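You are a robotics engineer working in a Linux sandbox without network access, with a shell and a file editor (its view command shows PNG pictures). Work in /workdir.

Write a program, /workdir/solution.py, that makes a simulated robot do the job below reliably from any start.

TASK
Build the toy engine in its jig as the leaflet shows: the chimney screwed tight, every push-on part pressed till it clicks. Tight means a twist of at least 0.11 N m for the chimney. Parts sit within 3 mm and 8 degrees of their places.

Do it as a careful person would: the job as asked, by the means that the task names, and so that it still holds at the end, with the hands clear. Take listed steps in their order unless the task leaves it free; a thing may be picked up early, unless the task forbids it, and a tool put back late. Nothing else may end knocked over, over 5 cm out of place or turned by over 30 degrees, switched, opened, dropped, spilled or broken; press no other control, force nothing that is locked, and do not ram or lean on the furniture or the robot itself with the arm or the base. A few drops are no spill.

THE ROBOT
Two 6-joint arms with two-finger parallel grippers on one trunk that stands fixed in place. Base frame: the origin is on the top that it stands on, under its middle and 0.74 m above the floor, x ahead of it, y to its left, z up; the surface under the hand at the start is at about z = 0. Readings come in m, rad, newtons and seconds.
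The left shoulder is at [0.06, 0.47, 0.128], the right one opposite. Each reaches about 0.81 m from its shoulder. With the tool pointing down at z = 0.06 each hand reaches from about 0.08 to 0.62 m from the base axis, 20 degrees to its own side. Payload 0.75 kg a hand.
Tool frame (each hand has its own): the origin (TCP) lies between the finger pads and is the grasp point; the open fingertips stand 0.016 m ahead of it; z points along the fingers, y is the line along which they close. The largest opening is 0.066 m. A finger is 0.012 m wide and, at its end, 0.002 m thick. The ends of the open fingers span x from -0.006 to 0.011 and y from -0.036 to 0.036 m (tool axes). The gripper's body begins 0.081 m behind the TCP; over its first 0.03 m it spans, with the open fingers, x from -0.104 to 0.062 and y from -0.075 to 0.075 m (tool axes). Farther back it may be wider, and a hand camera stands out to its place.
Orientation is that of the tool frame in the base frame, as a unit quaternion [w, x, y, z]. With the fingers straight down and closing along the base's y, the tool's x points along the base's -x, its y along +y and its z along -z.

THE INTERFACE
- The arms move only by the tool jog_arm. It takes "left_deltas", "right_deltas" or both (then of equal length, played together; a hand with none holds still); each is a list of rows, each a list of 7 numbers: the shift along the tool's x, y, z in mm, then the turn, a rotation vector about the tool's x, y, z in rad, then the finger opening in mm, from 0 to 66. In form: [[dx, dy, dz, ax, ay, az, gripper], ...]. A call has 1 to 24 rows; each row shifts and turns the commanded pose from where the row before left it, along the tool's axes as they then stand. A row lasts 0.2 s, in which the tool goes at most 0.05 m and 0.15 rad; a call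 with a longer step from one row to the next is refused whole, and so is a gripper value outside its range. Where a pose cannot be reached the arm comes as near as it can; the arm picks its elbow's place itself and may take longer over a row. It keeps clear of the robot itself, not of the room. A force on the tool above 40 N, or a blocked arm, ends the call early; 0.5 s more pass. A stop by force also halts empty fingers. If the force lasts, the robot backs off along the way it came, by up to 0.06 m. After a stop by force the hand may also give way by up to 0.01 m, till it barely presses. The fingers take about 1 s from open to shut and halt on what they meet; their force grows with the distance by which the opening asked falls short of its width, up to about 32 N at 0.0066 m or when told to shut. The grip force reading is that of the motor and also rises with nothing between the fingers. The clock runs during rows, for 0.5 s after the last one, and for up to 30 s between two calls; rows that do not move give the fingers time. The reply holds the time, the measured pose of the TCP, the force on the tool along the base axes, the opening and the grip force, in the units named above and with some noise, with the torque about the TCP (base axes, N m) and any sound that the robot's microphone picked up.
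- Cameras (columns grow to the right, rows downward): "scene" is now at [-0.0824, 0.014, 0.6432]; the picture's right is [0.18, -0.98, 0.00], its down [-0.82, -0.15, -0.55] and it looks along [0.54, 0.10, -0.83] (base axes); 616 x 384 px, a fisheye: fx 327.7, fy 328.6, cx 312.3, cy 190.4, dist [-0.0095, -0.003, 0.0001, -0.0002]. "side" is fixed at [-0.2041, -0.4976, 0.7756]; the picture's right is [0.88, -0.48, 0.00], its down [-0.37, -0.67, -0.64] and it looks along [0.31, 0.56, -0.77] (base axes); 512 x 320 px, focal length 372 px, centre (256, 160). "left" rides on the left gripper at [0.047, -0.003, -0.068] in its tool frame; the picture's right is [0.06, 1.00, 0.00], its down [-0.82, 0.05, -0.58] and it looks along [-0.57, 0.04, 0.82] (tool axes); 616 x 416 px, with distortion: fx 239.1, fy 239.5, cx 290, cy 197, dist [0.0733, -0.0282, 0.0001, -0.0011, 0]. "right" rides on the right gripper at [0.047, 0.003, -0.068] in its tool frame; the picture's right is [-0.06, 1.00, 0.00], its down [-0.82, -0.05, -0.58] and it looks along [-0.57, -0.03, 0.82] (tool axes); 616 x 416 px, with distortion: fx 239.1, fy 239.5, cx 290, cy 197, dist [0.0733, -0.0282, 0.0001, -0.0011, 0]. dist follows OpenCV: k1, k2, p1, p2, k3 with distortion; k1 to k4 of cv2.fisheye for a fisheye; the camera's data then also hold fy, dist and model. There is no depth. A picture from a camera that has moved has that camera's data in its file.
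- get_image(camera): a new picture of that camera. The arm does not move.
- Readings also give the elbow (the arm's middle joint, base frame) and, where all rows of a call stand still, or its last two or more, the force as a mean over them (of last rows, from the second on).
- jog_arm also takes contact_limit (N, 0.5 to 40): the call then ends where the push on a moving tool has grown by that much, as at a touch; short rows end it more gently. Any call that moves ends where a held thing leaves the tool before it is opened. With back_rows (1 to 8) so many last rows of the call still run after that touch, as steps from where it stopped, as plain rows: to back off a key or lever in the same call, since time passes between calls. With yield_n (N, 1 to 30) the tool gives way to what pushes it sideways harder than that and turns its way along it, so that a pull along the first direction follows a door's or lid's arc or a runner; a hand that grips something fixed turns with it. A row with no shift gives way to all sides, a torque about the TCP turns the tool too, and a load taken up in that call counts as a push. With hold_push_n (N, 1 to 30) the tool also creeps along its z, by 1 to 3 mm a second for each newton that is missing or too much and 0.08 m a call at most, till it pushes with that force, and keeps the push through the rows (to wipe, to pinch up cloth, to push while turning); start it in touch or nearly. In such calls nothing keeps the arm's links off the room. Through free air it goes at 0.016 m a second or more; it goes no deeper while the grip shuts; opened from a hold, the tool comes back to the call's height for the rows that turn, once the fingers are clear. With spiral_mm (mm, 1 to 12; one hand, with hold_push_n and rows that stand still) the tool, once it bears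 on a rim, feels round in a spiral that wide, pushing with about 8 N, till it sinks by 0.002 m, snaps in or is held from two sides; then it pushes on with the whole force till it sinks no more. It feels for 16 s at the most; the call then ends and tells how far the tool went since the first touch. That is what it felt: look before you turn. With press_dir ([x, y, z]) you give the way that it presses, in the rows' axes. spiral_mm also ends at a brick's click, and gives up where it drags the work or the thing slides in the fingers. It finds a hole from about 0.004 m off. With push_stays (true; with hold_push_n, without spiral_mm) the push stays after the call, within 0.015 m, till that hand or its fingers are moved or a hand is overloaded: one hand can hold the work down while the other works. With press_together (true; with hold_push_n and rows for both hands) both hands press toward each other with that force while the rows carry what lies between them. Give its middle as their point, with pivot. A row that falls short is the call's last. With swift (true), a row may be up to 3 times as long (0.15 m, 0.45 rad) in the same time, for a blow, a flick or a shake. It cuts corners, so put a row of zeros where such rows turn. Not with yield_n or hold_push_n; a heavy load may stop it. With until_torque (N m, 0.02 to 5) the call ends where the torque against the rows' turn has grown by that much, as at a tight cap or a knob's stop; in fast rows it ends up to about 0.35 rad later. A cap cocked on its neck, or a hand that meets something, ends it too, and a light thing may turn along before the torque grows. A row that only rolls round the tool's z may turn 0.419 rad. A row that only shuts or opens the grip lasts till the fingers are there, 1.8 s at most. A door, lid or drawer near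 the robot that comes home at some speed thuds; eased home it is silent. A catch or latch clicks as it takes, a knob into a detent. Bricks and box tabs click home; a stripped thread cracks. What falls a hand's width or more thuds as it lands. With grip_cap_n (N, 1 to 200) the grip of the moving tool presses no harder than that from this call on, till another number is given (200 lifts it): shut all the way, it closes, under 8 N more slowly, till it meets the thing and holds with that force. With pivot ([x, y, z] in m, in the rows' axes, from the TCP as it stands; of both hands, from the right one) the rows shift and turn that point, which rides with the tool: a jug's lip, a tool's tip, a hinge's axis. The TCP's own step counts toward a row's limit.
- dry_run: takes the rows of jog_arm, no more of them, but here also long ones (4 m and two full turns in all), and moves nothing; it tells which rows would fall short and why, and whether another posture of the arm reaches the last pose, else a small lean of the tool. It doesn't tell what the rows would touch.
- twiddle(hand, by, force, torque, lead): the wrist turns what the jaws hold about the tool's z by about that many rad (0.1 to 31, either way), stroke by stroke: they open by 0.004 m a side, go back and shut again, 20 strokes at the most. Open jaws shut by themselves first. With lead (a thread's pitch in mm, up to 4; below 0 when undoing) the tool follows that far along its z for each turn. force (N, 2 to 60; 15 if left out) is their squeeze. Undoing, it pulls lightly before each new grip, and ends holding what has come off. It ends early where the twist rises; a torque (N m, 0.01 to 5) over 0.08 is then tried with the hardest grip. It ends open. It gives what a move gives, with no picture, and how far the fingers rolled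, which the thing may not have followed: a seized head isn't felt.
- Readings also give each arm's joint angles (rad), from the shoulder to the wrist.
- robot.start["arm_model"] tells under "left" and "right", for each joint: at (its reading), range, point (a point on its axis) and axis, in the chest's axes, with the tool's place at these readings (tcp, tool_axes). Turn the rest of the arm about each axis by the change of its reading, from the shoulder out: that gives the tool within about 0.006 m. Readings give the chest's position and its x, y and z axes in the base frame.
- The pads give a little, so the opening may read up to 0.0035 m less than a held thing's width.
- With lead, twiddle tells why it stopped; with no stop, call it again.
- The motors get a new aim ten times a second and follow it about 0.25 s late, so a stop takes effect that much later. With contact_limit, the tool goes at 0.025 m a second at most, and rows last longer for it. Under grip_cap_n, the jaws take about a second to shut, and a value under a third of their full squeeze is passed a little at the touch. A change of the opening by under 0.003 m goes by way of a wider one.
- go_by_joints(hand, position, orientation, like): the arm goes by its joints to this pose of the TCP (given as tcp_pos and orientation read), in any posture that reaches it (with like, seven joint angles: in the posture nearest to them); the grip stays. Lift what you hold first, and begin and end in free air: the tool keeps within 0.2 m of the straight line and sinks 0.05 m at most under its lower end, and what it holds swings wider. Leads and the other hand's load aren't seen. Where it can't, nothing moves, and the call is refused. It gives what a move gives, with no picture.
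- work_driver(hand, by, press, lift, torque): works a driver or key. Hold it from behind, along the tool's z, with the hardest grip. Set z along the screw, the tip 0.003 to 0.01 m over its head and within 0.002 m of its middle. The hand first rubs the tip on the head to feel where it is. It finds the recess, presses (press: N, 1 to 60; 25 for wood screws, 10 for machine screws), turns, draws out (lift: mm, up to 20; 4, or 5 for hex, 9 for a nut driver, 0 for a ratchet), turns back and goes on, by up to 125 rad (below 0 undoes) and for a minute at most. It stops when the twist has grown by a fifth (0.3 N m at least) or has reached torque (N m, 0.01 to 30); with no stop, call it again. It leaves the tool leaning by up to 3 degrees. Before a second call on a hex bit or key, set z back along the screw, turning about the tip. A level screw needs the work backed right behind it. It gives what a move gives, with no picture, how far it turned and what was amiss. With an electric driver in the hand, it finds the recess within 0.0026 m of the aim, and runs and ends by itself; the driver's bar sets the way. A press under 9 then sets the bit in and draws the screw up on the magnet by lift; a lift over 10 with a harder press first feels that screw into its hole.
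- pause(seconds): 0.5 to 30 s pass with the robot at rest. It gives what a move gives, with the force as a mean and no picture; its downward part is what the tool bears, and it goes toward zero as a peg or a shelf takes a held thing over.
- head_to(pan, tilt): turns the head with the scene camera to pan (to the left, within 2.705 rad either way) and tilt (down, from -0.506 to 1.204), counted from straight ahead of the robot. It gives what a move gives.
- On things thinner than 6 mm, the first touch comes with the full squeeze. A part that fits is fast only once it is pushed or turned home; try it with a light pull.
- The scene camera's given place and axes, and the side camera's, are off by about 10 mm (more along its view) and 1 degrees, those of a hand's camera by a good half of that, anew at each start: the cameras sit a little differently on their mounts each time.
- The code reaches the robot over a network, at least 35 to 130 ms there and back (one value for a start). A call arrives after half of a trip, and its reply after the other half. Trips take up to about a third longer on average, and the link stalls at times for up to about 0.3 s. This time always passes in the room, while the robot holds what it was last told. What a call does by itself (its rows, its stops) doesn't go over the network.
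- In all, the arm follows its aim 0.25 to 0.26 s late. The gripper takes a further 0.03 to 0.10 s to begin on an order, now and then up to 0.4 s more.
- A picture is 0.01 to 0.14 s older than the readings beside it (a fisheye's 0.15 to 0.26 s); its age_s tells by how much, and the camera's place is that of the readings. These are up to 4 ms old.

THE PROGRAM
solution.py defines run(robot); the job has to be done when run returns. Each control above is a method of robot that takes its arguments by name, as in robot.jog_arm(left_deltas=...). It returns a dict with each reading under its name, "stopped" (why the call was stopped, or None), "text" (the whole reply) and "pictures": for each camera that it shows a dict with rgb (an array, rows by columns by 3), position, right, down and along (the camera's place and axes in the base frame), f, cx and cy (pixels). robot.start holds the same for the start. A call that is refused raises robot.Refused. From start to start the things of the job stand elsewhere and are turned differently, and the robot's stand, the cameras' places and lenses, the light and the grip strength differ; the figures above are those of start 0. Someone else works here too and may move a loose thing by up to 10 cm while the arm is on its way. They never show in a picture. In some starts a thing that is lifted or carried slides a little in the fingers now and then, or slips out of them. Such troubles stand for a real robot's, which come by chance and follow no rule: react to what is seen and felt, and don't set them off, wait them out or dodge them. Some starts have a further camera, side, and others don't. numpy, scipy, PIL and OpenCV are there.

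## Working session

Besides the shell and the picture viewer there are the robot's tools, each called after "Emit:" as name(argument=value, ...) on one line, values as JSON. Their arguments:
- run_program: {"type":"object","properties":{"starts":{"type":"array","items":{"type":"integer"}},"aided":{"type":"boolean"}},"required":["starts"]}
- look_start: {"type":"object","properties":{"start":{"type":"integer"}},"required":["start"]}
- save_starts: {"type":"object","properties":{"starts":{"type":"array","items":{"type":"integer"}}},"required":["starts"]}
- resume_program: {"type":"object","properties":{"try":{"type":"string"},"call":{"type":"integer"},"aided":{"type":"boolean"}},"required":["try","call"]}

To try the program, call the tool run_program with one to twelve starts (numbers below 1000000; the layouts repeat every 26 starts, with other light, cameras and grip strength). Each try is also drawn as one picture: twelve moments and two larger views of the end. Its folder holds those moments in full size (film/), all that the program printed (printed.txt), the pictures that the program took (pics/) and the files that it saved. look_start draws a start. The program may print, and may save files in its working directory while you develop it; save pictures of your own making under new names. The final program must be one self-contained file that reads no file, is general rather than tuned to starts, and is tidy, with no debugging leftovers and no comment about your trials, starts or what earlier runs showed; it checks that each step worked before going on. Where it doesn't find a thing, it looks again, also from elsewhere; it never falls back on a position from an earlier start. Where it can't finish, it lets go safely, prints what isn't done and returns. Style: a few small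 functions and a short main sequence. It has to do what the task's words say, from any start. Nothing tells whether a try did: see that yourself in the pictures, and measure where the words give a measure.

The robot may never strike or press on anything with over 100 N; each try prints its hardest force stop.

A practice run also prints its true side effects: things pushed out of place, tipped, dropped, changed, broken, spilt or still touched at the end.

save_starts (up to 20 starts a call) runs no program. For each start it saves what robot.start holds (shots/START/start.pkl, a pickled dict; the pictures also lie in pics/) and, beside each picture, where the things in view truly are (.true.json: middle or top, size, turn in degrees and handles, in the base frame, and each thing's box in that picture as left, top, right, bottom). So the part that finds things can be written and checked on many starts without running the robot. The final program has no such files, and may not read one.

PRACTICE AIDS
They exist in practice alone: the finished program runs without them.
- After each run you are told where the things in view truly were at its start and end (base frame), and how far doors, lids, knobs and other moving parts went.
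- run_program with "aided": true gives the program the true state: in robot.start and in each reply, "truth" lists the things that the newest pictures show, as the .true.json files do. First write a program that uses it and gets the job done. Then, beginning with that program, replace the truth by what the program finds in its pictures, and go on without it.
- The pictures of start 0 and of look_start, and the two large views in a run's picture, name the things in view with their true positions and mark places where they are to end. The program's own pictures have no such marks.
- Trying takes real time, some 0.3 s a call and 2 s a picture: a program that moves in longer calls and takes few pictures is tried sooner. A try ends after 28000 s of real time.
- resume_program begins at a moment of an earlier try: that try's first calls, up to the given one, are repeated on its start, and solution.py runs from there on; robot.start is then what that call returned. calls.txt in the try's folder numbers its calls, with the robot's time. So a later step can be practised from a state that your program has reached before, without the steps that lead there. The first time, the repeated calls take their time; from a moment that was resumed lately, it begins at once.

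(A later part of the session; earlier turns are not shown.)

View /workdir/pics/t.png

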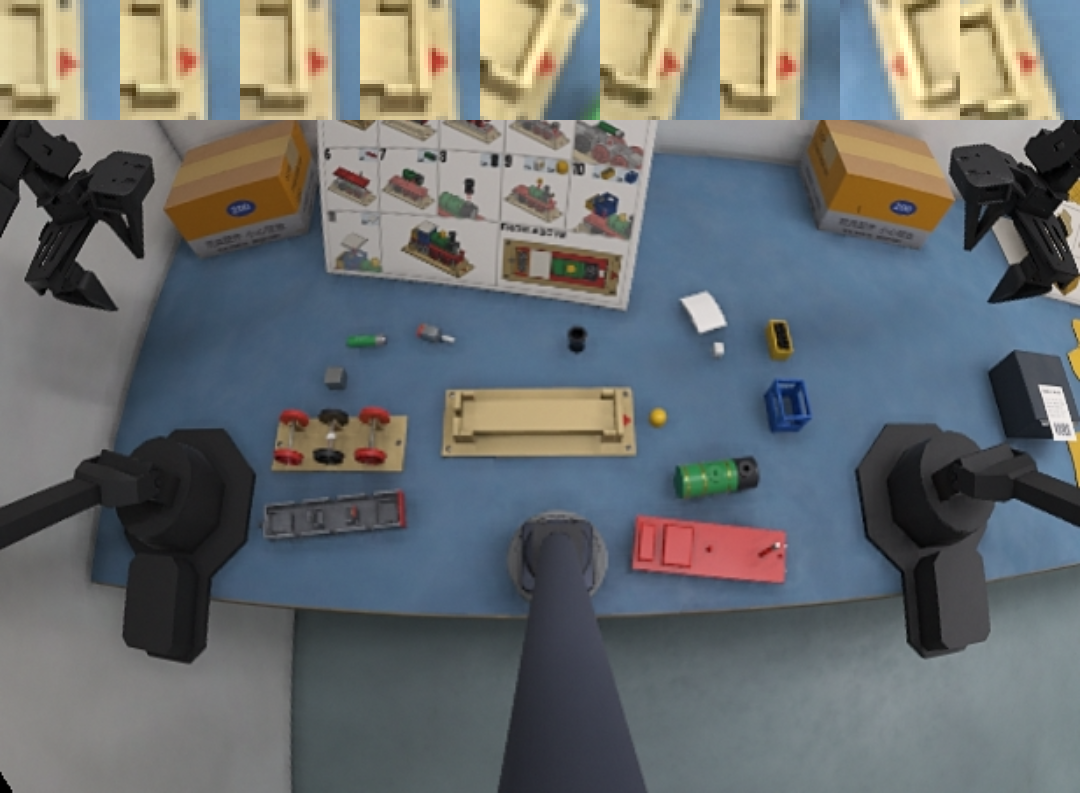

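```bash
cd /workdir; wc -l src/*.py dev/*.py; cat solution.py
```

```text
   172 src/a_geometry.py
   130 src/b_parts.py
   283 src/c_vision.py
   131 src/d_arm.py
    53 src/e_calibration.py
    91 src/f_cell.py
    93 src/g_work.py
    79 dev/ba.py
    18 dev/ba1.py
     8 dev/ba2.py
    11 dev/ba3.py
     7 dev/ba4.py
    44 dev/base0.py
    31 dev/cal1.py
    14 dev/det1.py
    18 dev/det2.py
    17 dev/det3.py
    14 dev/det4.py
    71 dev/fing.py
     9 dev/fr1.py
    29 dev/fr2.py
    35 dev/hooks.py
    20 dev/id1.py
     9 dev/id2.py
    13 dev/id3.py
    11 dev/id4.py
    11 dev/id5.py
     4 dev/id6.py
    18 dev/kin.py
    23 dev/kin2.py
    13 dev/lay.py
    26 dev/lib.py
    35 dev/load.py
    23 dev/maps.py
    87 dev/models_p.py
    20 dev/plot.py
    23 dev/s013.py
     7 dev/sheet.py
    16 dev/show.py
    28 dev/steps.py
    12 dev/stiff.py
    13 dev/t1.py
     5 dev/t2.py
     8 dev/t3.py
  1783 total
for f in ('load','hooks','steps'): exec(open('/workdir/dev/%s.py'%f).read())
def run(robot):
    robot=Counting(robot)
    try: main(robot)
    finally: dump()
def main(robot):
    cell,x=restore(robot,'029_start0/ck_483.pkl'); L,R=cell.arms
    for p in PARTS[11:]: trial(cell,R,p,(4,8,12))
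```

```bash
cd /workdir; cat src/a_geometry.py src/b_parts.py
```

```text
from collections import namedtuple

import cv2
import numpy as np
from scipy.ndimage import distance_transform_edt
from scipy.spatial import ConvexHull
from scipy.spatial.transform import Rotation

DEG = np.pi / 180
X, Y, Z = np.eye(3)


# ---------------------------------------------------------------- poses (4 x 4, mm and rad)

def pose(shift=(0, 0, 0), turn=(0, 0, 0)):
    T = np.eye(4)
    T[:3, :3] = cv2.Rodrigues(np.array(turn, float))[0]
    T[:3, 3] = shift
    return T


def flat(x, y, z=0.0, yaw=0.0):
    return pose((x, y, z), (0, 0, yaw))


def framed(metres, x, y, z):
    """The pose of a frame that the robot gives by its origin and axes."""
    return pose(np.array(metres) * 1000, Rotation.from_matrix(np.c_[x, y, z]).as_rotvec())


def step(six):
    return pose(six[:3], six[3:])


def unstep(T):
    return np.r_[T[:3, 3], Rotation.from_matrix(T[:3, :3]).as_rotvec()]


def inv(T):
    return np.linalg.inv(T)


def gap(A, B):
    """The shift and turn, along the outer axes, that take pose A to pose B."""
    return np.r_[B[:3, 3] - A[:3, 3], Rotation.from_matrix(B[:3, :3] @ A[:3, :3].T).as_rotvec()]


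def between(A, B, mm, rad):
    """Evenly spaced poses on the straight way from A to B, no farther apart than this."""
    way = gap(A, B)
    count = int(np.ceil(max(norm(way[:3]) / mm, norm(way[3:]) / rad, 1e-9)))
    return [pose(A[:3, 3] + share * way[:3], share * way[3:]) @ pose(turn=unstep(A)[3:])
            for share in np.arange(1, count + 1) / count]


def carry(T, points):
    return np.asarray(points) @ T[:3, :3].T + T[:3, 3]


def yaw_of(T):
    return np.arctan2(T[1, 0], T[0, 0])


def wrap(angle):
    return (angle + np.pi) % (2 * np.pi) - np.pi


def norm(v):
    return np.linalg.norm(v, axis=-1)


def unit(v):
    return v / (norm(v)[..., None] + 1e-12)


def best_first(pairs):
    return sorted(pairs, key=lambda pair: -pair[0])


def adjoint(T):
    """Takes a small step in the frame T to the same step in the frame that T is given in."""
    R = T[:3, :3]
    return np.block([[R, np.cross(T[:3, 3], R.T).T], [np.zeros((3, 3)), R]])


def spread(mm, degrees):
    """Covariance of a small step with these deviations along and about the three axes."""
    return np.diag(np.r_[np.broadcast_to(mm, 3), np.broadcast_to(degrees, 3) * DEG] ** 2)


# ---------------------------------------------------------------- shapes: unions of convex solids

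def box(colour, x, y, z):
    return colour, np.array([(a, b, c) for a in x for b in y for c in z], float)


def prism(colour, axis, outline, ends):
    """A convex outline in the other two axes, drawn out along the given one."""
    return colour, np.array([np.insert(np.array(p, float), axis, e) for e in ends for p in outline])


def lathe(colour, axis, middle, *rings, sides=32):
    """A convex solid of revolution from rings given as (radius, place along the axis)."""
    turn = np.arange(sides) * 2 * np.pi / sides
    circle = np.c_[np.cos(turn), np.sin(turn)]
    return colour, np.vstack([np.insert(middle + r * circle, axis, at, axis=1) for r, at in rings])


def mirrored(axis, *solids):
    flip = 1 - 2 * np.eye(3)[axis]
    return [*solids, *[(colour, points * flip) for colour, points in solids]]


class Shape:
    """Convex solids, with sample points along the edges that may show in a picture."""

    def __init__(self, solids, pitch=1.5):
        self.solids, rows, first = [], [], 0
        for colour, points in solids:
            hull = ConvexHull(points)
            middle = (points.min(0) + points.max(0)) / 2
            planes = np.unique(hull.equations.round(5), axis=0)
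            self.solids.append((colour, planes, middle, norm(points - middle).max()))
            for i, (corners, beside) in enumerate(zip(hull.simplices, hull.neighbors)):
                for k, j in enumerate(beside):
                    faces = hull.equations[[i, j], :3]
                    if j > i and faces[0] @ faces[1] < 0.9999:
                        a, b = corners[k - 1], corners[k - 2]
                        count = max(1, round(norm(points[a] - points[b]) / pitch))
                        rows += [(first + a, first + b, (n + 0.5) / count, *faces.ravel()) for n in range(count)]
            first += len(points)
        rows = np.array(rows)
        self.corners = np.vstack([points for _, points in solids])
        self.ends, self.share = rows[:, :2].astype(int), rows[:, 2:3]
        a, b = self.corners[self.ends.T]
        self.points, self.along = a + self.share * (b - a), unit(b - a)
        self.faces = rows[:, 3:].reshape(-1, 2, 3)
        self.sharp = (self.faces[:, 0] * self.faces[:, 1]).sum(1) < np.cos(33 * DEG)

    def facing(self, eye):
        """Indices of the samples on creases that face the eye, or on the outline seen from it."""
        front = (np.einsum('nfk,nk->nf', self.faces, eye - self.points) > 0).sum(1)
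        return np.flatnonzero((front == 1) | ((front == 2) & self.sharp))


def cast(things, rays):
    """Range, colour and normal of what each ray from the camera meets first among (shape, pose) things."""
    reach, colours, normals = np.full(len(rays), 1e4), np.zeros((len(rays), 3)), np.zeros((len(rays), 3))
    for shape, T in things:
        eye, local = inv(T)[:3, 3], rays @ T[:3, :3]
        for colour, planes, middle, radius in shape.solids:
            near = np.flatnonzero(norm(middle - eye) ** 2 - np.maximum(local @ (middle - eye), 0) ** 2 < radius ** 2)
            if len(near):
                slope = local[near] @ planes[:, :3].T
                t = -(planes[:, :3] @ eye + planes[:, 3]) / np.where(slope == 0, 1e-12, slope)
                entries = np.where(slope < 0, t, -1e9)
                entry = entries.max(1)
                hit = (entry > 0) & (entry < np.where(slope >= 0, t, 1e9).min(1)) & (entry < reach[near])
                reach[near[hit]], colours[near[hit]] = entry[hit], colour
                normals[near[hit]] = planes[entries[hit].argmax(1), :3] @ T[:3, :3].T
    return reach, colours, normals


def clearance(points, things):
    """How far the nearest of these points lies outside all (shape, pose) things, up to 30 mm."""
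    least = 30.0
    for shape, T in things:
        local = carry(inv(T), points)
        local = local[((local > shape.corners.min(0) - least) & (local < shape.corners.max(0) + least)).all(1)]
        for _, planes, _, _ in shape.solids if len(local) else ():
            least = min(least, (local @ planes[:, :3].T + planes[:, 3]).max(1).min())
    return least


# ---------------------------------------------------------------- the things (x to the engine's front, z up)

TABLE, WOOD, WHITE, STEEL = (105, 138, 168), (222, 200, 135), (235, 232, 230), (145, 145, 145)
GREY, BLACK, DARK = (115, 115, 115), (55, 55, 58), (30, 30, 30)
RED, GREEN, BLUE, YELLOW, BRASS = (215, 55, 55), (55, 145, 70), (35, 70, 150), (235, 190, 50), (190, 150, 50)


def bevelled(colour, x, y, z, bevel):
    """A box with all its edges cut off."""
    corners = box(colour, x, y, z)[1]
    inward = bevel * np.sign(corners.mean(0) - corners)
    return colour, np.vstack([corners + inward * (1 - axis) for axis in np.eye(3)])


def jig():
    def wall(inner, outer):
        return [(inner, 5.3), (outer, 5.3), (outer, 30.7), (inner + 1.9, 30.7), (inner, 27.1)]
    return [box(WOOD, (-109.7, 109.7), (-41.7, 41.7), (0, 5.3)), box(WOOD, (-85.6, 85.6), (-18.7, 18.7), (5.3, 21.4)),
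            prism(RED, 2, [(96.5, -9.1), (96.5, 9.1), (107.7, 0)], (5.3, 5.4)),
            prism(WOOD, 1, wall(85.6, 94), (-27, 27)), *mirrored(1, prism(WOOD, 1, wall(85.6, 94) * np.array([-1, 1]), (5, 27))),
            *mirrored(0, *mirrored(1, prism(WOOD, 0, wall(20.6, 27), (72, 85.6)),
                                   lathe(STEEL, 2, (101.9, 34), (3.6, 5.3), (3.6, 5.9), sides=16)))]


def rack():
    return [box(WOOD, (-84.7, 84.7), (-33.8, 33.8), (0, 4.2)),
            *mirrored(0, lathe(STEEL, 2, (77.9, 0), (3.6, 4.2), (3.6, 5), sides=16))]


def chassis():
    ends = [-82.6, *[axle + side for axle in (-40, 4, 48) for side in (-2.5, 2.5)], 82.6]
    flanks = [prism(GREY, 1, [(a, 5), (b, 5), (b, 14.9), (b - 2.6 * (b < 82), 19.9), (a + 2.6 * (a > -82), 19.9), (a, 14.9)],
                    (17.6, 20)) for a, b in zip(ends[::2], ends[1::2])]
    return [box(GREY, (-85, 82.6), (-20, 20), (0, 2.4)), box(GREY, (-85, -82.6), (-20, 20), (2.4, 19.9)),
            box(RED, (82.6, 85), (-20, 20), (0, 19.9)), box(GREY, (-98, -95), (-3, 3), (4.8, 10.8)),
            box(GREY, (-80, -54), (-10, 10), (2.4, 8.3)), box(GREY, (-53.5, -51.8), (-9, 9), (2.4, 12.5)),
            box(GREY, (-82.5, -80.6), (-9, 9), (2.4, 15.9)), box(GREY, (-25.4, -23.7), (-6.5, 6.5), (2.4, 23)),
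            box(RED, (30.3, 31.7), (-6.5, 6.5), (22, 23)), box(BLACK, (30.3, 31.7), (-6.5, 6.5), (2.4, 22)),
            box(BRASS, (28.4, 30.3), (-3.5, 3.5), (13.9, 20.5)),
            *[box(GREY, x, (-7.5, 7.5), (2.4, 10.8)) for x in ((-18.6, -12.2), (18.1, 24.5))],
            *[box(GREY, x, (-10.5, 10.5), (2.4, 12.3)) for x in ((52.3, 53.8), (77.6, 79.1))],
            *mirrored(1, *flanks, box(GREY, (-82.6, 82.6), (17.6, 20), (2.4, 5)),
                      box(GREY, (-80, -74.5), (10.6, 12.6), (2.4, 17.5)), box(GREY, (56.7, 74.7), (11.9, 13.4), (2.4, 12.3)),
                      *[box(GREY, x, (7.6, 9.8), (2.4, 19.6)) for x in ((-18.6, -12.2), (18.1, 24.5))])]


def wheelset(colour):
    return [lathe(STEEL, 1, (0, 0), (2, -21.3), (2, 21.3), sides=12),
            *mirrored(1, lathe(colour, 1, (0, 0), (17.3, 22.5), (17.3, 28.4)), lathe(colour, 1, (0, 0), (18.9, 21.3), (18.9, 22.5)))]


def motor():
    outline = [(a * y, 7.5 + b * z) for y, z in ((9.6, 2.3), (6.5, 7.4)) for a in (-1, 1) for b in (-1, 1)]
    return [prism(RED, 0, outline, (-23, -18.8)), prism(STEEL, 0, outline, (-18.8, 1.6)),
            lathe(WHITE, 0, (0, 7.5), (2.6, 9.5), (2.6, 24), sides=16)]


def footplate():
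    def pad(back, front, half):
        return RED, np.vstack([box(RED, (back + d, front - d), (d - half, half - d), [z])[1] for z, d in ((16.6, 0), (21.9, 1.4))])
    return [box(RED, (-84.8, 84.8), (-28.9, 28.9), (14.6, 16.6)), box(RED, (-84.8, 84.8), (-20, 20), (4.5, 14.6)),
            *mirrored(0, *mirrored(1, box(RED, (77, 82), (14, 17), (0, 4.5)))),
            pad(-81.2, -64.1, 19.8), pad(-54.7, -23.1, 21.7), lathe(RED, 2, (55.8, 0), (3.2, 16.6), (3.2, 58), sides=16),
            lathe(STEEL, 2, (55.8, 0), (2.9, 58), (2.9, 68.5), sides=16),
            lathe(RED, 2, (-2, 0), (2.4, 16.6), (2.4, 23.8), sides=16), lathe(RED, 2, (78.3, 0), (2.1, 16.6), (2.1, 21.7), sides=16)]


def boiler():
    return [lathe(GREEN, 0, (0, 22.8), (18, -44), (18, 17.5)), lathe(BLACK, 0, (0, 22.8), (18, 17.5), (18, 43.3)),
            box(GREEN, (-44, 43), (-11.7, 11.7), (0, 10.3)),
            *[lathe(BRASS, 0, (0, 22.8), (18.2, x - 1), (18.2, x + 1)) for x in (-39.1, -20.2, 8.7)],
            lathe(GREEN, 2, (-7.2, 0), (9.5, 30), (9.5, 41.8)), lathe(GREEN, 2, (-7.2, 0), (2.7, 41.8), (2.7, 48.7), sides=16),
            lathe(BLACK, 2, (28.7, 0), (9.8, 30), (9.8, 41.8)), lathe(DARK, 2, (28.7, 0), (3.7, 41), (3.7, 41.82), sides=16)]


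def cab():
    return [*[wall for z in ((0, 22.7), (37, 43.8)) for wall in (*mirrored(0, box(BLUE, (16.6, 19), (-25, 25), z)),
                                                                 *mirrored(1, box(BLUE, (-16.6, 16.6), (22.6, 25), z)))],
            *mirrored(0, *mirrored(1, box(BLUE, (16.6, 19), (17.1, 25), (22.7, 37)), box(BLUE, (12.1, 16.6), (22.6, 25), (22.7, 37))))]


def roof():
    arch = [(27.5 * s, 14.3 - 5.7 * s * s) for s in np.linspace(-1, 1, 11)]
    return [prism(WHITE, 0, [(-27.5, 6.3), (27.5, 6.3), *arch], (-20.5, 20.5)), box(WHITE, (-15, 15), (-20.5, 20.5), (0, 6.3))]


def finger():
    tip, root = box(DARK, (-2.8, 7.3), (0.1, 1.3), [16])[1], box(DARK, (-12.4, 18.3), (0.1, 26), [-40])[1]
    return [(DARK, np.vstack([tip, root])), box(DARK, (-14, 19), (0, 60), (-65, -38))]


SHAPES = {name: Shape(solids) for name, solids in {
    'jig': jig(), 'rack': rack(), 'chassis': chassis(), 'motor': motor(), 'footplate': footplate(), 'boiler': boiler(),
    'cab': cab(), 'roof': roof(), 'wheelset': wheelset(RED),
    'geared wheelset': [*wheelset(BLACK), lathe(WHITE, 1, (0, 0), (5.1, -2.9), (5.1, 2.9), sides=16)],
    'weight': [bevelled(GREY, (-11, 11), (-11, 11), (0, 22), 1)],
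    'cell': [lathe(GREEN, 0, (0, 7), (7, -25), (7, 13)), lathe(STEEL, 0, (0, 7), (7, 13), (7, 23.8))],
    'chimney': [lathe(BLACK, 2, (0, 0), (10, 0), (10, 20.3)), lathe(BLACK, 2, (0, 0), (10, 20.3), (11.5, 24.7), (11.5, 28.9)),
                lathe(DARK, 2, (0, 0), (8, 28), (8, 28.92))],
    'dome': [lathe(YELLOW, 2, (0, 0), (9.4, 0), (9.4, 10.8), (8, 14.9), (5, 17.2), (0.5, 18))],
    'headlamp': [bevelled(WHITE, (-5.5, 5.5), (-7, 7), (0, 18), 0.8), lathe(YELLOW, 0, (0, 11.2), (4.3, 5.2), (4.3, 6.3), sides=16)],
    'bunker': [*mirrored(0, box(YELLOW, (9.1, 11.4), (-23, 23), (0, 23.7))), box(DARK, (-9.1, 9.1), (-20.6, 20.6), (8, 21.2)),
               *mirrored(1, box(YELLOW, (-9.1, 9.1), (20.6, 23), (0, 23.7)))],
    'leaflet': [prism(WHITE, 0, [(-96.5, 0), (37.5, 265), (96.5, 0)], (-210, 210))],
    'post': [lathe(GREY, 2, (0, 0), (54, 0), (54, 50), sides=16), lathe(GREY, 2, (0, 0), (30, 50), (30, 600), sides=16)],
    'finger': finger(), 'other finger': mirrored(1, *finger())[2:]}.items()}


# How each part goes on: its seat (x, z) in the chassis, where the tool holds it (x, z), its width there,
# and how high over its seat it may first touch.
Part = namedtuple('Part', 'name seat hold width entry')
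DECK = 32
PARTS = [Part('chassis', (0, 0), (0, 20), 40, 10),
         Part('geared wheelset', (-40, 7.7), (0, 6), 57, 31),
         Part('wheelset', (4, 7.7), (0, 6), 57, 31),
         Part('wheelset', (48, 7.7), (0, 6), 57, 31),
         Part('motor', (-56.5, 8.3), (-9, 20.5), 19.5, 10),
         Part('weight', (65.7, 2.4), (0, 29), 22, 11),
         Part('cell', (2.8, 10.8), (0, 19.5), 14, 13),
         Part('footplate', (0, DECK - 16.6), (-18, 27), 58, 7),
         Part('boiler', (27.1, DECK), (21, 31), 36, 53),
         Part('chimney', (55.8, DECK + 41.8), (0, 24), 20, 11),
         Part('dome', (19.9, DECK + 41.8), (0, 18.5), 19, 8),
         Part('headlamp', (78.3, DECK), (4.5, 20), 14, 7),
         Part('bunker', (-72.6, DECK), (0, 23), 46, 7),
         Part('cab', (-38.9, DECK), (0, 30), 50, 7),
         Part('roof', (-38.9, DECK + 37.5), (0, 19), 55, 7)]
BED = 21.4
```

```bash
cd /workdir; cat src/c_vision.py
```

```text
# ---------------------------------------------------------------- fitting shapes to pictures

def tint(rgb):
    """Two shares of hue that shading hardly changes, and a little of the brightness."""
    r, g, b = np.moveaxis(np.asarray(rgb, np.float32), -1, 0)
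    total = r + g + b + 30
    return np.stack([(r - g) / total, ((r + g) / 2 - b) / total, 0.1 * np.log(np.maximum(total, 10))], -1)


def likeness(tints, colour):
    """How much each tint looks like the colour, be it shaded or blurred into the table's: from 0 to 1."""
    seen, expected = (tints - tint(TABLE)) * (1, 1, 1.5), (tint(colour) - tint(TABLE)) * (1, 1, 1.5)
    size = norm(expected)
    if size == 0:
        return np.exp(-0.5 * norm(seen / (0.025, 0.035, 0.07)) ** 2)
    share = np.clip(seen @ expected / size ** 2, np.clip(0.85 - 0.65 * size, 0.45, 1), 1.4)[..., None]
    slack = 0.02 + 0.12 * share * size + 0.03 * (max(colour) < 60)
    return np.exp(-0.5 * norm((seen - share * expected) / (slack * (1, 1, 1.2))) ** 2)


def balanced(rgb):
    """The picture with its brightness and colour cast set so that the table has its usual colour."""
    few = rgb[::4, ::4]
    for _ in range(2):
        table = norm((tint(few) - tint(TABLE))[..., :2]) < 0.055
        if table.mean() > 0.02:
            gain = (TABLE / np.percentile(few[table], 60, axis=0)).astype(np.float32)
            rgb, few = rgb * gain, few * gain
    return rgb


def sample(image, pixels):
    pixels = pixels.astype(np.float32)
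    return cv2.remap(image, pixels[..., 0], pixels[..., 1], cv2.INTER_LINEAR, borderMode=cv2.BORDER_REPLICATE)


class View:
    """A picture with its lens. Points are given in the camera's frame."""

    def __init__(self, picture):
        self.rgb = balanced(picture['rgb'].astype(np.float32))
        self.size = np.array(self.rgb.shape[1::-1])
        self.focal = np.array([picture['f'], picture.get('fy', picture['f'])])
        self.centre = np.array([picture['cx'], picture['cy']]) + PIXEL_ORIGIN
        self.dist = np.array(picture.get('dist', np.zeros(5)), float)
        self.fisheye = picture.get('model') == 'fisheye'
        self.given = framed(*(picture[key] for key in ('position', 'right', 'down', 'along')))
        self.pose, self.fingers, self.tints, self.maps = self.given, [], tint(self.rgb), {}

    def like(self, colour):
        """How much each pixel looks like the colour."""
        if tuple(colour) not in self.maps:
            self.maps[tuple(colour)] = likeness(self.tints, colour).astype(np.float32)
        return self.maps[tuple(colour)]

    def project(self, points):
        depth = np.maximum(points[..., 2], 1e-3)
        x, y = points[..., 0] / depth, points[..., 1] / depth
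        square, k = x * x + y * y, self.dist
        if self.fisheye:
            radius = np.sqrt(square) + 1e-9
            angle = np.arctan(radius)
            scale = angle * np.polyval([*k[3::-1], 1], angle ** 2) / radius
            u, v = x * scale, y * scale
        else:
            square = np.minimum(square, 3.0)
            scale = 1 + k[0] * square + k[1] * square ** 2
            u = x * scale + 2 * k[2] * x * y + k[3] * (square + 2 * x * x)
            v = y * scale + 2 * k[3] * x * y + k[2] * (square + 2 * y * y)
        return np.stack([u, v], -1) * self.focal + self.centre

    def shows(self, points, margin=4):
        pixels = self.project(points)
        return (points[..., 2] > 10) & ((pixels > margin) & (pixels < self.size - 1 - margin)).all(-1)


class Edges:
    """The visible edge samples of a rigid group of (shape, pose in the group) at the pose T before the camera."""

    def __init__(self, view, group, T, others=(), most=700):
        found = []
        for member, (shape, inside) in enumerate(group):
            index = shape.facing(inv(T @ inside)[:3, 3])
            found.append(np.c_[carry(inside, shape.points[index]), shape.along[index] @ inside[:3, :3].T,
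                               np.full(len(index), member), index])
        found = np.vstack(found)
        found = found[view.shows(carry(T, found[:, :3]))]
        found = found[np.random.default_rng(0).permutation(len(found))[:3 * most]]
        points = carry(T, found[:, :3])
        rays, along = unit(points), found[:, 3:6] @ T[:3, :3].T
        aside = unit(np.cross(rays, along)) * 1.5 / view.focal[0]
        things = [(shape, T @ inside) for shape, inside in group] + list(others)
        met = cast(things, unit(np.vstack([rays, rays - aside, rays + aside])))
        reach, colours, normals = (a.reshape(3, len(rays), *a.shape[1:]) for a in met)
        colours[reach > 9e3] = TABLE
        change = tint(colours[2]) - tint(colours[1])
        real = (norm(change) > 0.01) | (norm(normals[2] - normals[1]) > 0.5) | (abs(reach[2] - reach[1]) > 4)
        clear = (reach[0] > norm(points) - 0.4) & (reach[1:].min(0) > norm(points) - 5)
        keep = np.flatnonzero(real & clear & (norm(np.cross(rays, along)) > 0.2))[:most]
        self.view, self.points, self.along = view, found[keep, :3], found[keep, 3:6]
        self.member, self.index = found[keep, 6:].astype(int).T
        self.change, self.sides = change[keep], colours[1:, keep]
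        self.place(T)

    def place(self, T):
        """Works out each sample's pixel, its normal there and how a small step of the group moves it."""
        points = carry(T, self.points)
        self.pixels = self.view.project(points)
        slopes = np.stack([self.view.project(points + 0.01 * axis) - self.pixels for axis in T[:3, :3].T], -1) / 0.01
        tangent = unit(np.einsum('nij,nj->ni', slopes, self.along))
        self.normal = np.c_[-tangent[:, 1], tangent[:, 0]]
        self.flow = np.concatenate([slopes, np.cross(self.points[:, None], slopes)], -1)
        self.slope = np.einsum('ni,nij->nj', self.normal, self.flow)

    def agreement(self, before, after):
        """How well a change of colour across each edge agrees with the expected one, from 0 to 1."""
        size = norm(self.change)[:, None]
        agreed = np.einsum('nkc,nc->nk', tint(after) - tint(before), self.change) / (0.25 * size ** 2 + 1e-9)
        return np.where(size > 0.03, np.clip(agreed, 0, 1), 1)

    def match(self, width):
        """For each sample, how far along its normal the picture's edge lies (pixels), and how clear it is."""
        steps = np.arange(-np.ceil(2.5 * width) - 2, np.ceil(2.5 * width) + 2.1, 0.5)
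        line = self.pixels[:, None] + steps[:, None] * self.normal[:, None]
        tangent = self.normal[:, None, ::-1] * (1, -1)
        colour = sum(sample(self.view.rgb, line + t * tangent) for t in (-1.3, 0, 1.3)) / 3
        jump = norm(colour[:, 4:-2] - colour[:, 2:-4]) + 0.5 * norm(colour[:, 5:-1] - colour[:, 1:-5])
        contrast = jump / (colour[:, 3:-3].sum(-1) / 3 + 40) * self.agreement(colour[:, :-6], colour[:, 6:])
        left, middle, right = jump[:, :-2], jump[:, 1:-1], jump[:, 2:]
        clearness = ((middle >= left) & (middle > right)) * (contrast ** 2 / (contrast ** 2 + 0.2 ** 2))[:, 1:-1]
        best = np.arange(len(line)), (clearness * np.exp(-0.5 * (steps[4:-4] / width) ** 2)).argmax(1)
        fine = 0.25 * (right - left)[best] / np.maximum((2 * middle - left - right)[best], 1e-6)
        return steps[4:-4][best[1]] + np.clip(fine, -0.25, 0.25), clearness[best]

    def score(self, moves, blur):
        """How well the picture, blurred, shows these edges after each of many small steps of the group."""
        few = slice(0, 250)
        pixels = self.pixels[few, None] + np.einsum('nij,kj->nki', self.flow[few], moves)
        image = cv2.GaussianBlur(self.view.tints, (0, 0), 0.7 * blur)
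        aside = blur * self.normal[few, None]
        seen = sample(image, pixels + aside) - sample(image, pixels - aside)
        size = norm(self.change[few])[:, None]
        agreed = np.einsum('nkc,nc->nk', seen, self.change[few]) / (size ** 2 + 1e-9)
        return np.where(size > 0.03, np.tanh(2 * agreed), 0.4 * np.tanh(norm(seen) / 0.03)).mean(0)


def search(edges, doubt):
    """The small step of the group, within the covariance doubt, after which its edges show best."""
    random = np.random.default_rng(1)
    root = np.linalg.cholesky(doubt)
    moves = 1.3 * random.standard_normal((1500, 6))
    gain, axes = np.linalg.eigh(root.T @ edges.slope.T @ edges.slope @ root / len(edges.slope))
    for blur in (3.0, 3.0, 2.0, 1.5, 1.0):
        merit = edges.score(moves @ root.T, blur) - 0.004 * (moves ** 2).sum(1)
        best = moves[np.argsort(-merit)[:30]]
        jitter = np.minimum(0.5 * blur / np.sqrt(gain + 1e-9), 0.4) * random.standard_normal((570, 6)) @ axes.T
        moves = np.vstack([best, np.repeat(best, 19, 0) + jitter])
    return root @ best[0]


class Fit:
    """The pose of a group before the camera, from a guess with the covariance doubt in the group's frame."""

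    def __init__(self, view, group, guess, doubt, others=(), wide=True):
        self.pose, self.quality, self.count, self.doubt = guess, 0.0, 0, doubt
        self.sureness, firm = np.zeros((6, 6)), np.linalg.inv(doubt)
        edges = Edges(view, group, guess, others)
        if len(edges.points) >= 15 and wide:
            self.pose = guess @ step(search(edges, doubt))
        for widths in ((3, 2.5, 2), (1.5, 1.2, 1, 1)):
            edges = Edges(view, group, self.pose, others)
            if len(edges.points) < 15:
                return
            for width in widths:
                edges.place(self.pose)
                offset, clearness = edges.match(width)
                move, off_guess = np.zeros(6), unstep(inv(guess) @ self.pose)
                for _ in range(4):
                    miss = offset - edges.slope @ move
                    weight = clearness / (1 + (miss / (0.5 * width)) ** 2) ** 2
                    self.sureness = (edges.slope.T * weight) @ edges.slope / EDGE_NOISE ** 2
                    pull = edges.slope.T @ (weight * offset) / EDGE_NOISE ** 2
                    move = np.linalg.solve(self.sureness + firm, pull - firm @ off_guess)
                self.pose = self.pose @ step(move)
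        self.edges, self.hits, self.count = edges, clearness * np.exp(-0.5 * miss ** 2), len(miss)
        self.telling = np.where(norm(edges.change) > 0.03, 1, 0.2)
        self.quality = np.average(self.hits, weights=self.telling)
        self.doubt = np.linalg.inv(self.sureness + firm)


class Looks:
    """How a group on the table looks from nine sides: coloured points on it and points of the table round it."""

    def __init__(self, group):
        corners = np.vstack([carry(T, shape.corners) for shape, T in group])
        self.group, self.size = group, norm(corners[:, :2]).max()
        self.breadth, self.height = np.ptp(corners[:, :2], axis=0).min(), min(corners[:, 2].max(), 40)
        cell, random, rows = max(1, self.size / 50), np.random.default_rng(0), []
        across = np.arange(-self.size - 30, self.size + 30, cell)
        grid = np.stack(np.meshgrid(across, across, [5000]), -1).reshape(-1, 3)
        for turn, tilt in [(0, 0), *[(turn, 38) for turn in range(0, 360, 45)]]:
            eye = flat(0, 0, self.height / 2, turn * DEG) @ pose(turn=(np.pi - tilt * DEG) * Y) @ flat(0, 0, -5000)
            reach, colours, _ = cast([(shape, inv(eye) @ T) for shape, T in group], unit(grid))
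            missed = reach.reshape(len(across), -1) > 9e3
            outside, nearest = distance_transform_edt(missed, cell, return_indices=True)
            points = carry(eye, unit(grid) * reach.reshape(missed.shape)[tuple(nearest)].reshape(-1, 1))
            colours[missed.ravel()] = TABLE
            usable = np.flatnonzero((~missed | (abs(outside - 5 - cell) < cell)).ravel() & (points[:, 2] < 60))
            _, kinds, counts = np.unique(colours[usable], axis=0, return_inverse=True, return_counts=True)
            rarity = counts[kinds.ravel()] ** -0.5
            rows += [np.r_[points[i], colours[i], -eye[:3, 2]] for i in random.choice(usable, 64, p=rarity / rarity.sum())]
        self.points, colours, self.sides = np.split(np.array(rows), 3, axis=1)
        self.palette, kinds = np.unique(colours, axis=0, return_inverse=True)
        self.kinds, self.table = kinds.ravel(), (self.palette == TABLE).all(1)

    def merit(self, view, tries):
        """How well the picture's colours agree with the group at each (x, y, yaw), from 0 to 1."""
        camera = inv(view.pose)
        feet, (cos, sin) = tries * (1, 1, 0), (f(tries[:, 2:]) for f in (np.cos, np.sin))
        middle = carry(camera, feet)
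        ahead, left, up = ((view.project(middle + 30 * axis) - view.project(middle - 30 * axis)) / 60 for axis in camera[:3, :3].T)
        pixels = view.project(middle)[:, None] + self.points @ np.stack([cos * ahead + sin * left, cos * left - sin * ahead, up], 1)
        columns, rows = (pixels + 0.5).astype(int).clip(0, view.size - 1).T
        seen = np.stack([view.like(colour) for colour in self.palette])[self.kinds[:, None], rows, columns]
        x, y, z = np.split(unit(view.pose[:3, 3] - feet), 3, axis=1)
        weight = np.exp(12 * (self.sides @ np.c_[cos * x + sin * y, cos * y - sin * x, z].T - 1))
        member = np.eye(len(self.palette))[self.kinds].T
        totals = member @ weight + 1e-9
        shares = np.where(self.table[:, None], 1, totals / totals[~self.table].sum(0))
        return ((0.1 + 0.9 * (member @ (weight * seen)) / totals) ** shares).prod(0)

    def spot(self, view, middle, radius, count):
        """The (x, y, yaw) within radius of middle at which the colours agree best."""
        def leaders(tries, merits, count):
            best = []
            while len(best) < count and merits.max() > 0:
                best.append(merits.argmax())
                merits = merits * (norm(tries[:, :2] - tries[best[-1], :2]) > 8 + 0.4 * self.size)
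            return tries[best]

        def share(image, mm):
            return cv2.blur(image, (1 + 2 * int(mm * view.focal[0] / view.pose[2, 3]),) * 2)[rows, columns]

        random = np.random.default_rng(0)
        tries = random.uniform(-1, 1, (int(radius ** 2 / 3), 3)) * (radius, radius, np.pi) + (*middle[:2], 0)
        centres = carry(inv(view.pose), tries * (1, 1, 0) + self.height / 2 * Z)
        columns, rows = view.project(centres).astype(int).clip(0, view.size - 1).T
        own = np.max([view.like(colour) for colour in self.palette[~self.table]], 0)
        near, far = self.breadth / 2, self.breadth / 2 + 25
        apart = (far ** 2 * share(view.like(TABLE), far) - near ** 2 * share(view.like(TABLE), near)) / (far ** 2 - near ** 2)
        hope = share(own, near) * (0.05 + apart.clip(0, 1) ** 2) * view.shows(centres) * (norm(tries[:, :2] - middle[:2]) < radius)
        if hope.max() < 0.03:
            return []
        tries = leaders(tries[hope > 0.02], hope[hope > 0.02], 14)
        for stride, keep in ((0.25, 14), (0.15, 10), (0.08, 6), (0.04, 6), (0.02, count)):
            jitter = random.standard_normal((70, 1, 3)) * stride * (self.size + 5, self.size + 5, 2 + 20 * (keep == 14))
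            jitter[::3, :, 2] += np.pi / 2 * random.integers(1, 4, (24, 1))
            tries = np.vstack([tries, *(tries + jitter)])
            tries = leaders(tries, self.merit(view, tries) * (norm(tries[:, :2] - middle[:2]) < radius), keep)
        return tries

    def find(self, view, middle, radius, heading=None, count=3, others=()):
        """Where the group may stand within radius of middle, as (score, pose) pairs, the best first.

        Of turns that look alike, the one nearest to heading is taken.
        """
        found = []
        for place in self.spot(view, middle, radius, count):
            tries, rivals = place + np.outer(range(4), Z) * np.pi / 2, []
            merits = self.merit(view, tries)
            for x, y, yaw in tries[merits > 0.75 * merits.max()]:
                T = flat(x, y, 0, yaw)
                doubt = tool_doubt(view, T, (0.1, 0.1, 6), 0.2) + spread(np.array([1, 1, 0.5]) * (2 + self.size / 40), (0.5, 0.5, 7))
                fit = Fit(view, self.group, inv(view.pose) @ T, doubt, others)
                T = view.pose @ fit.pose
                foot = view.pose[:3, 3] + (T - view.pose)[:3, 3] * view.pose[2, 3] / (view.pose - T)[2, 3]
                score = fit.quality * self.merit(view, np.array([[*foot[:2], yaw_of(T)]]))[0]
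                favour = 1 if heading is None else 1 + 0.08 * np.cos(yaw_of(T) - heading)
                rivals.append((score * favour, flat(*foot[:2], 0, yaw_of(T))))
            found += best_first(rivals)[:1]
        return best_first(found)
```

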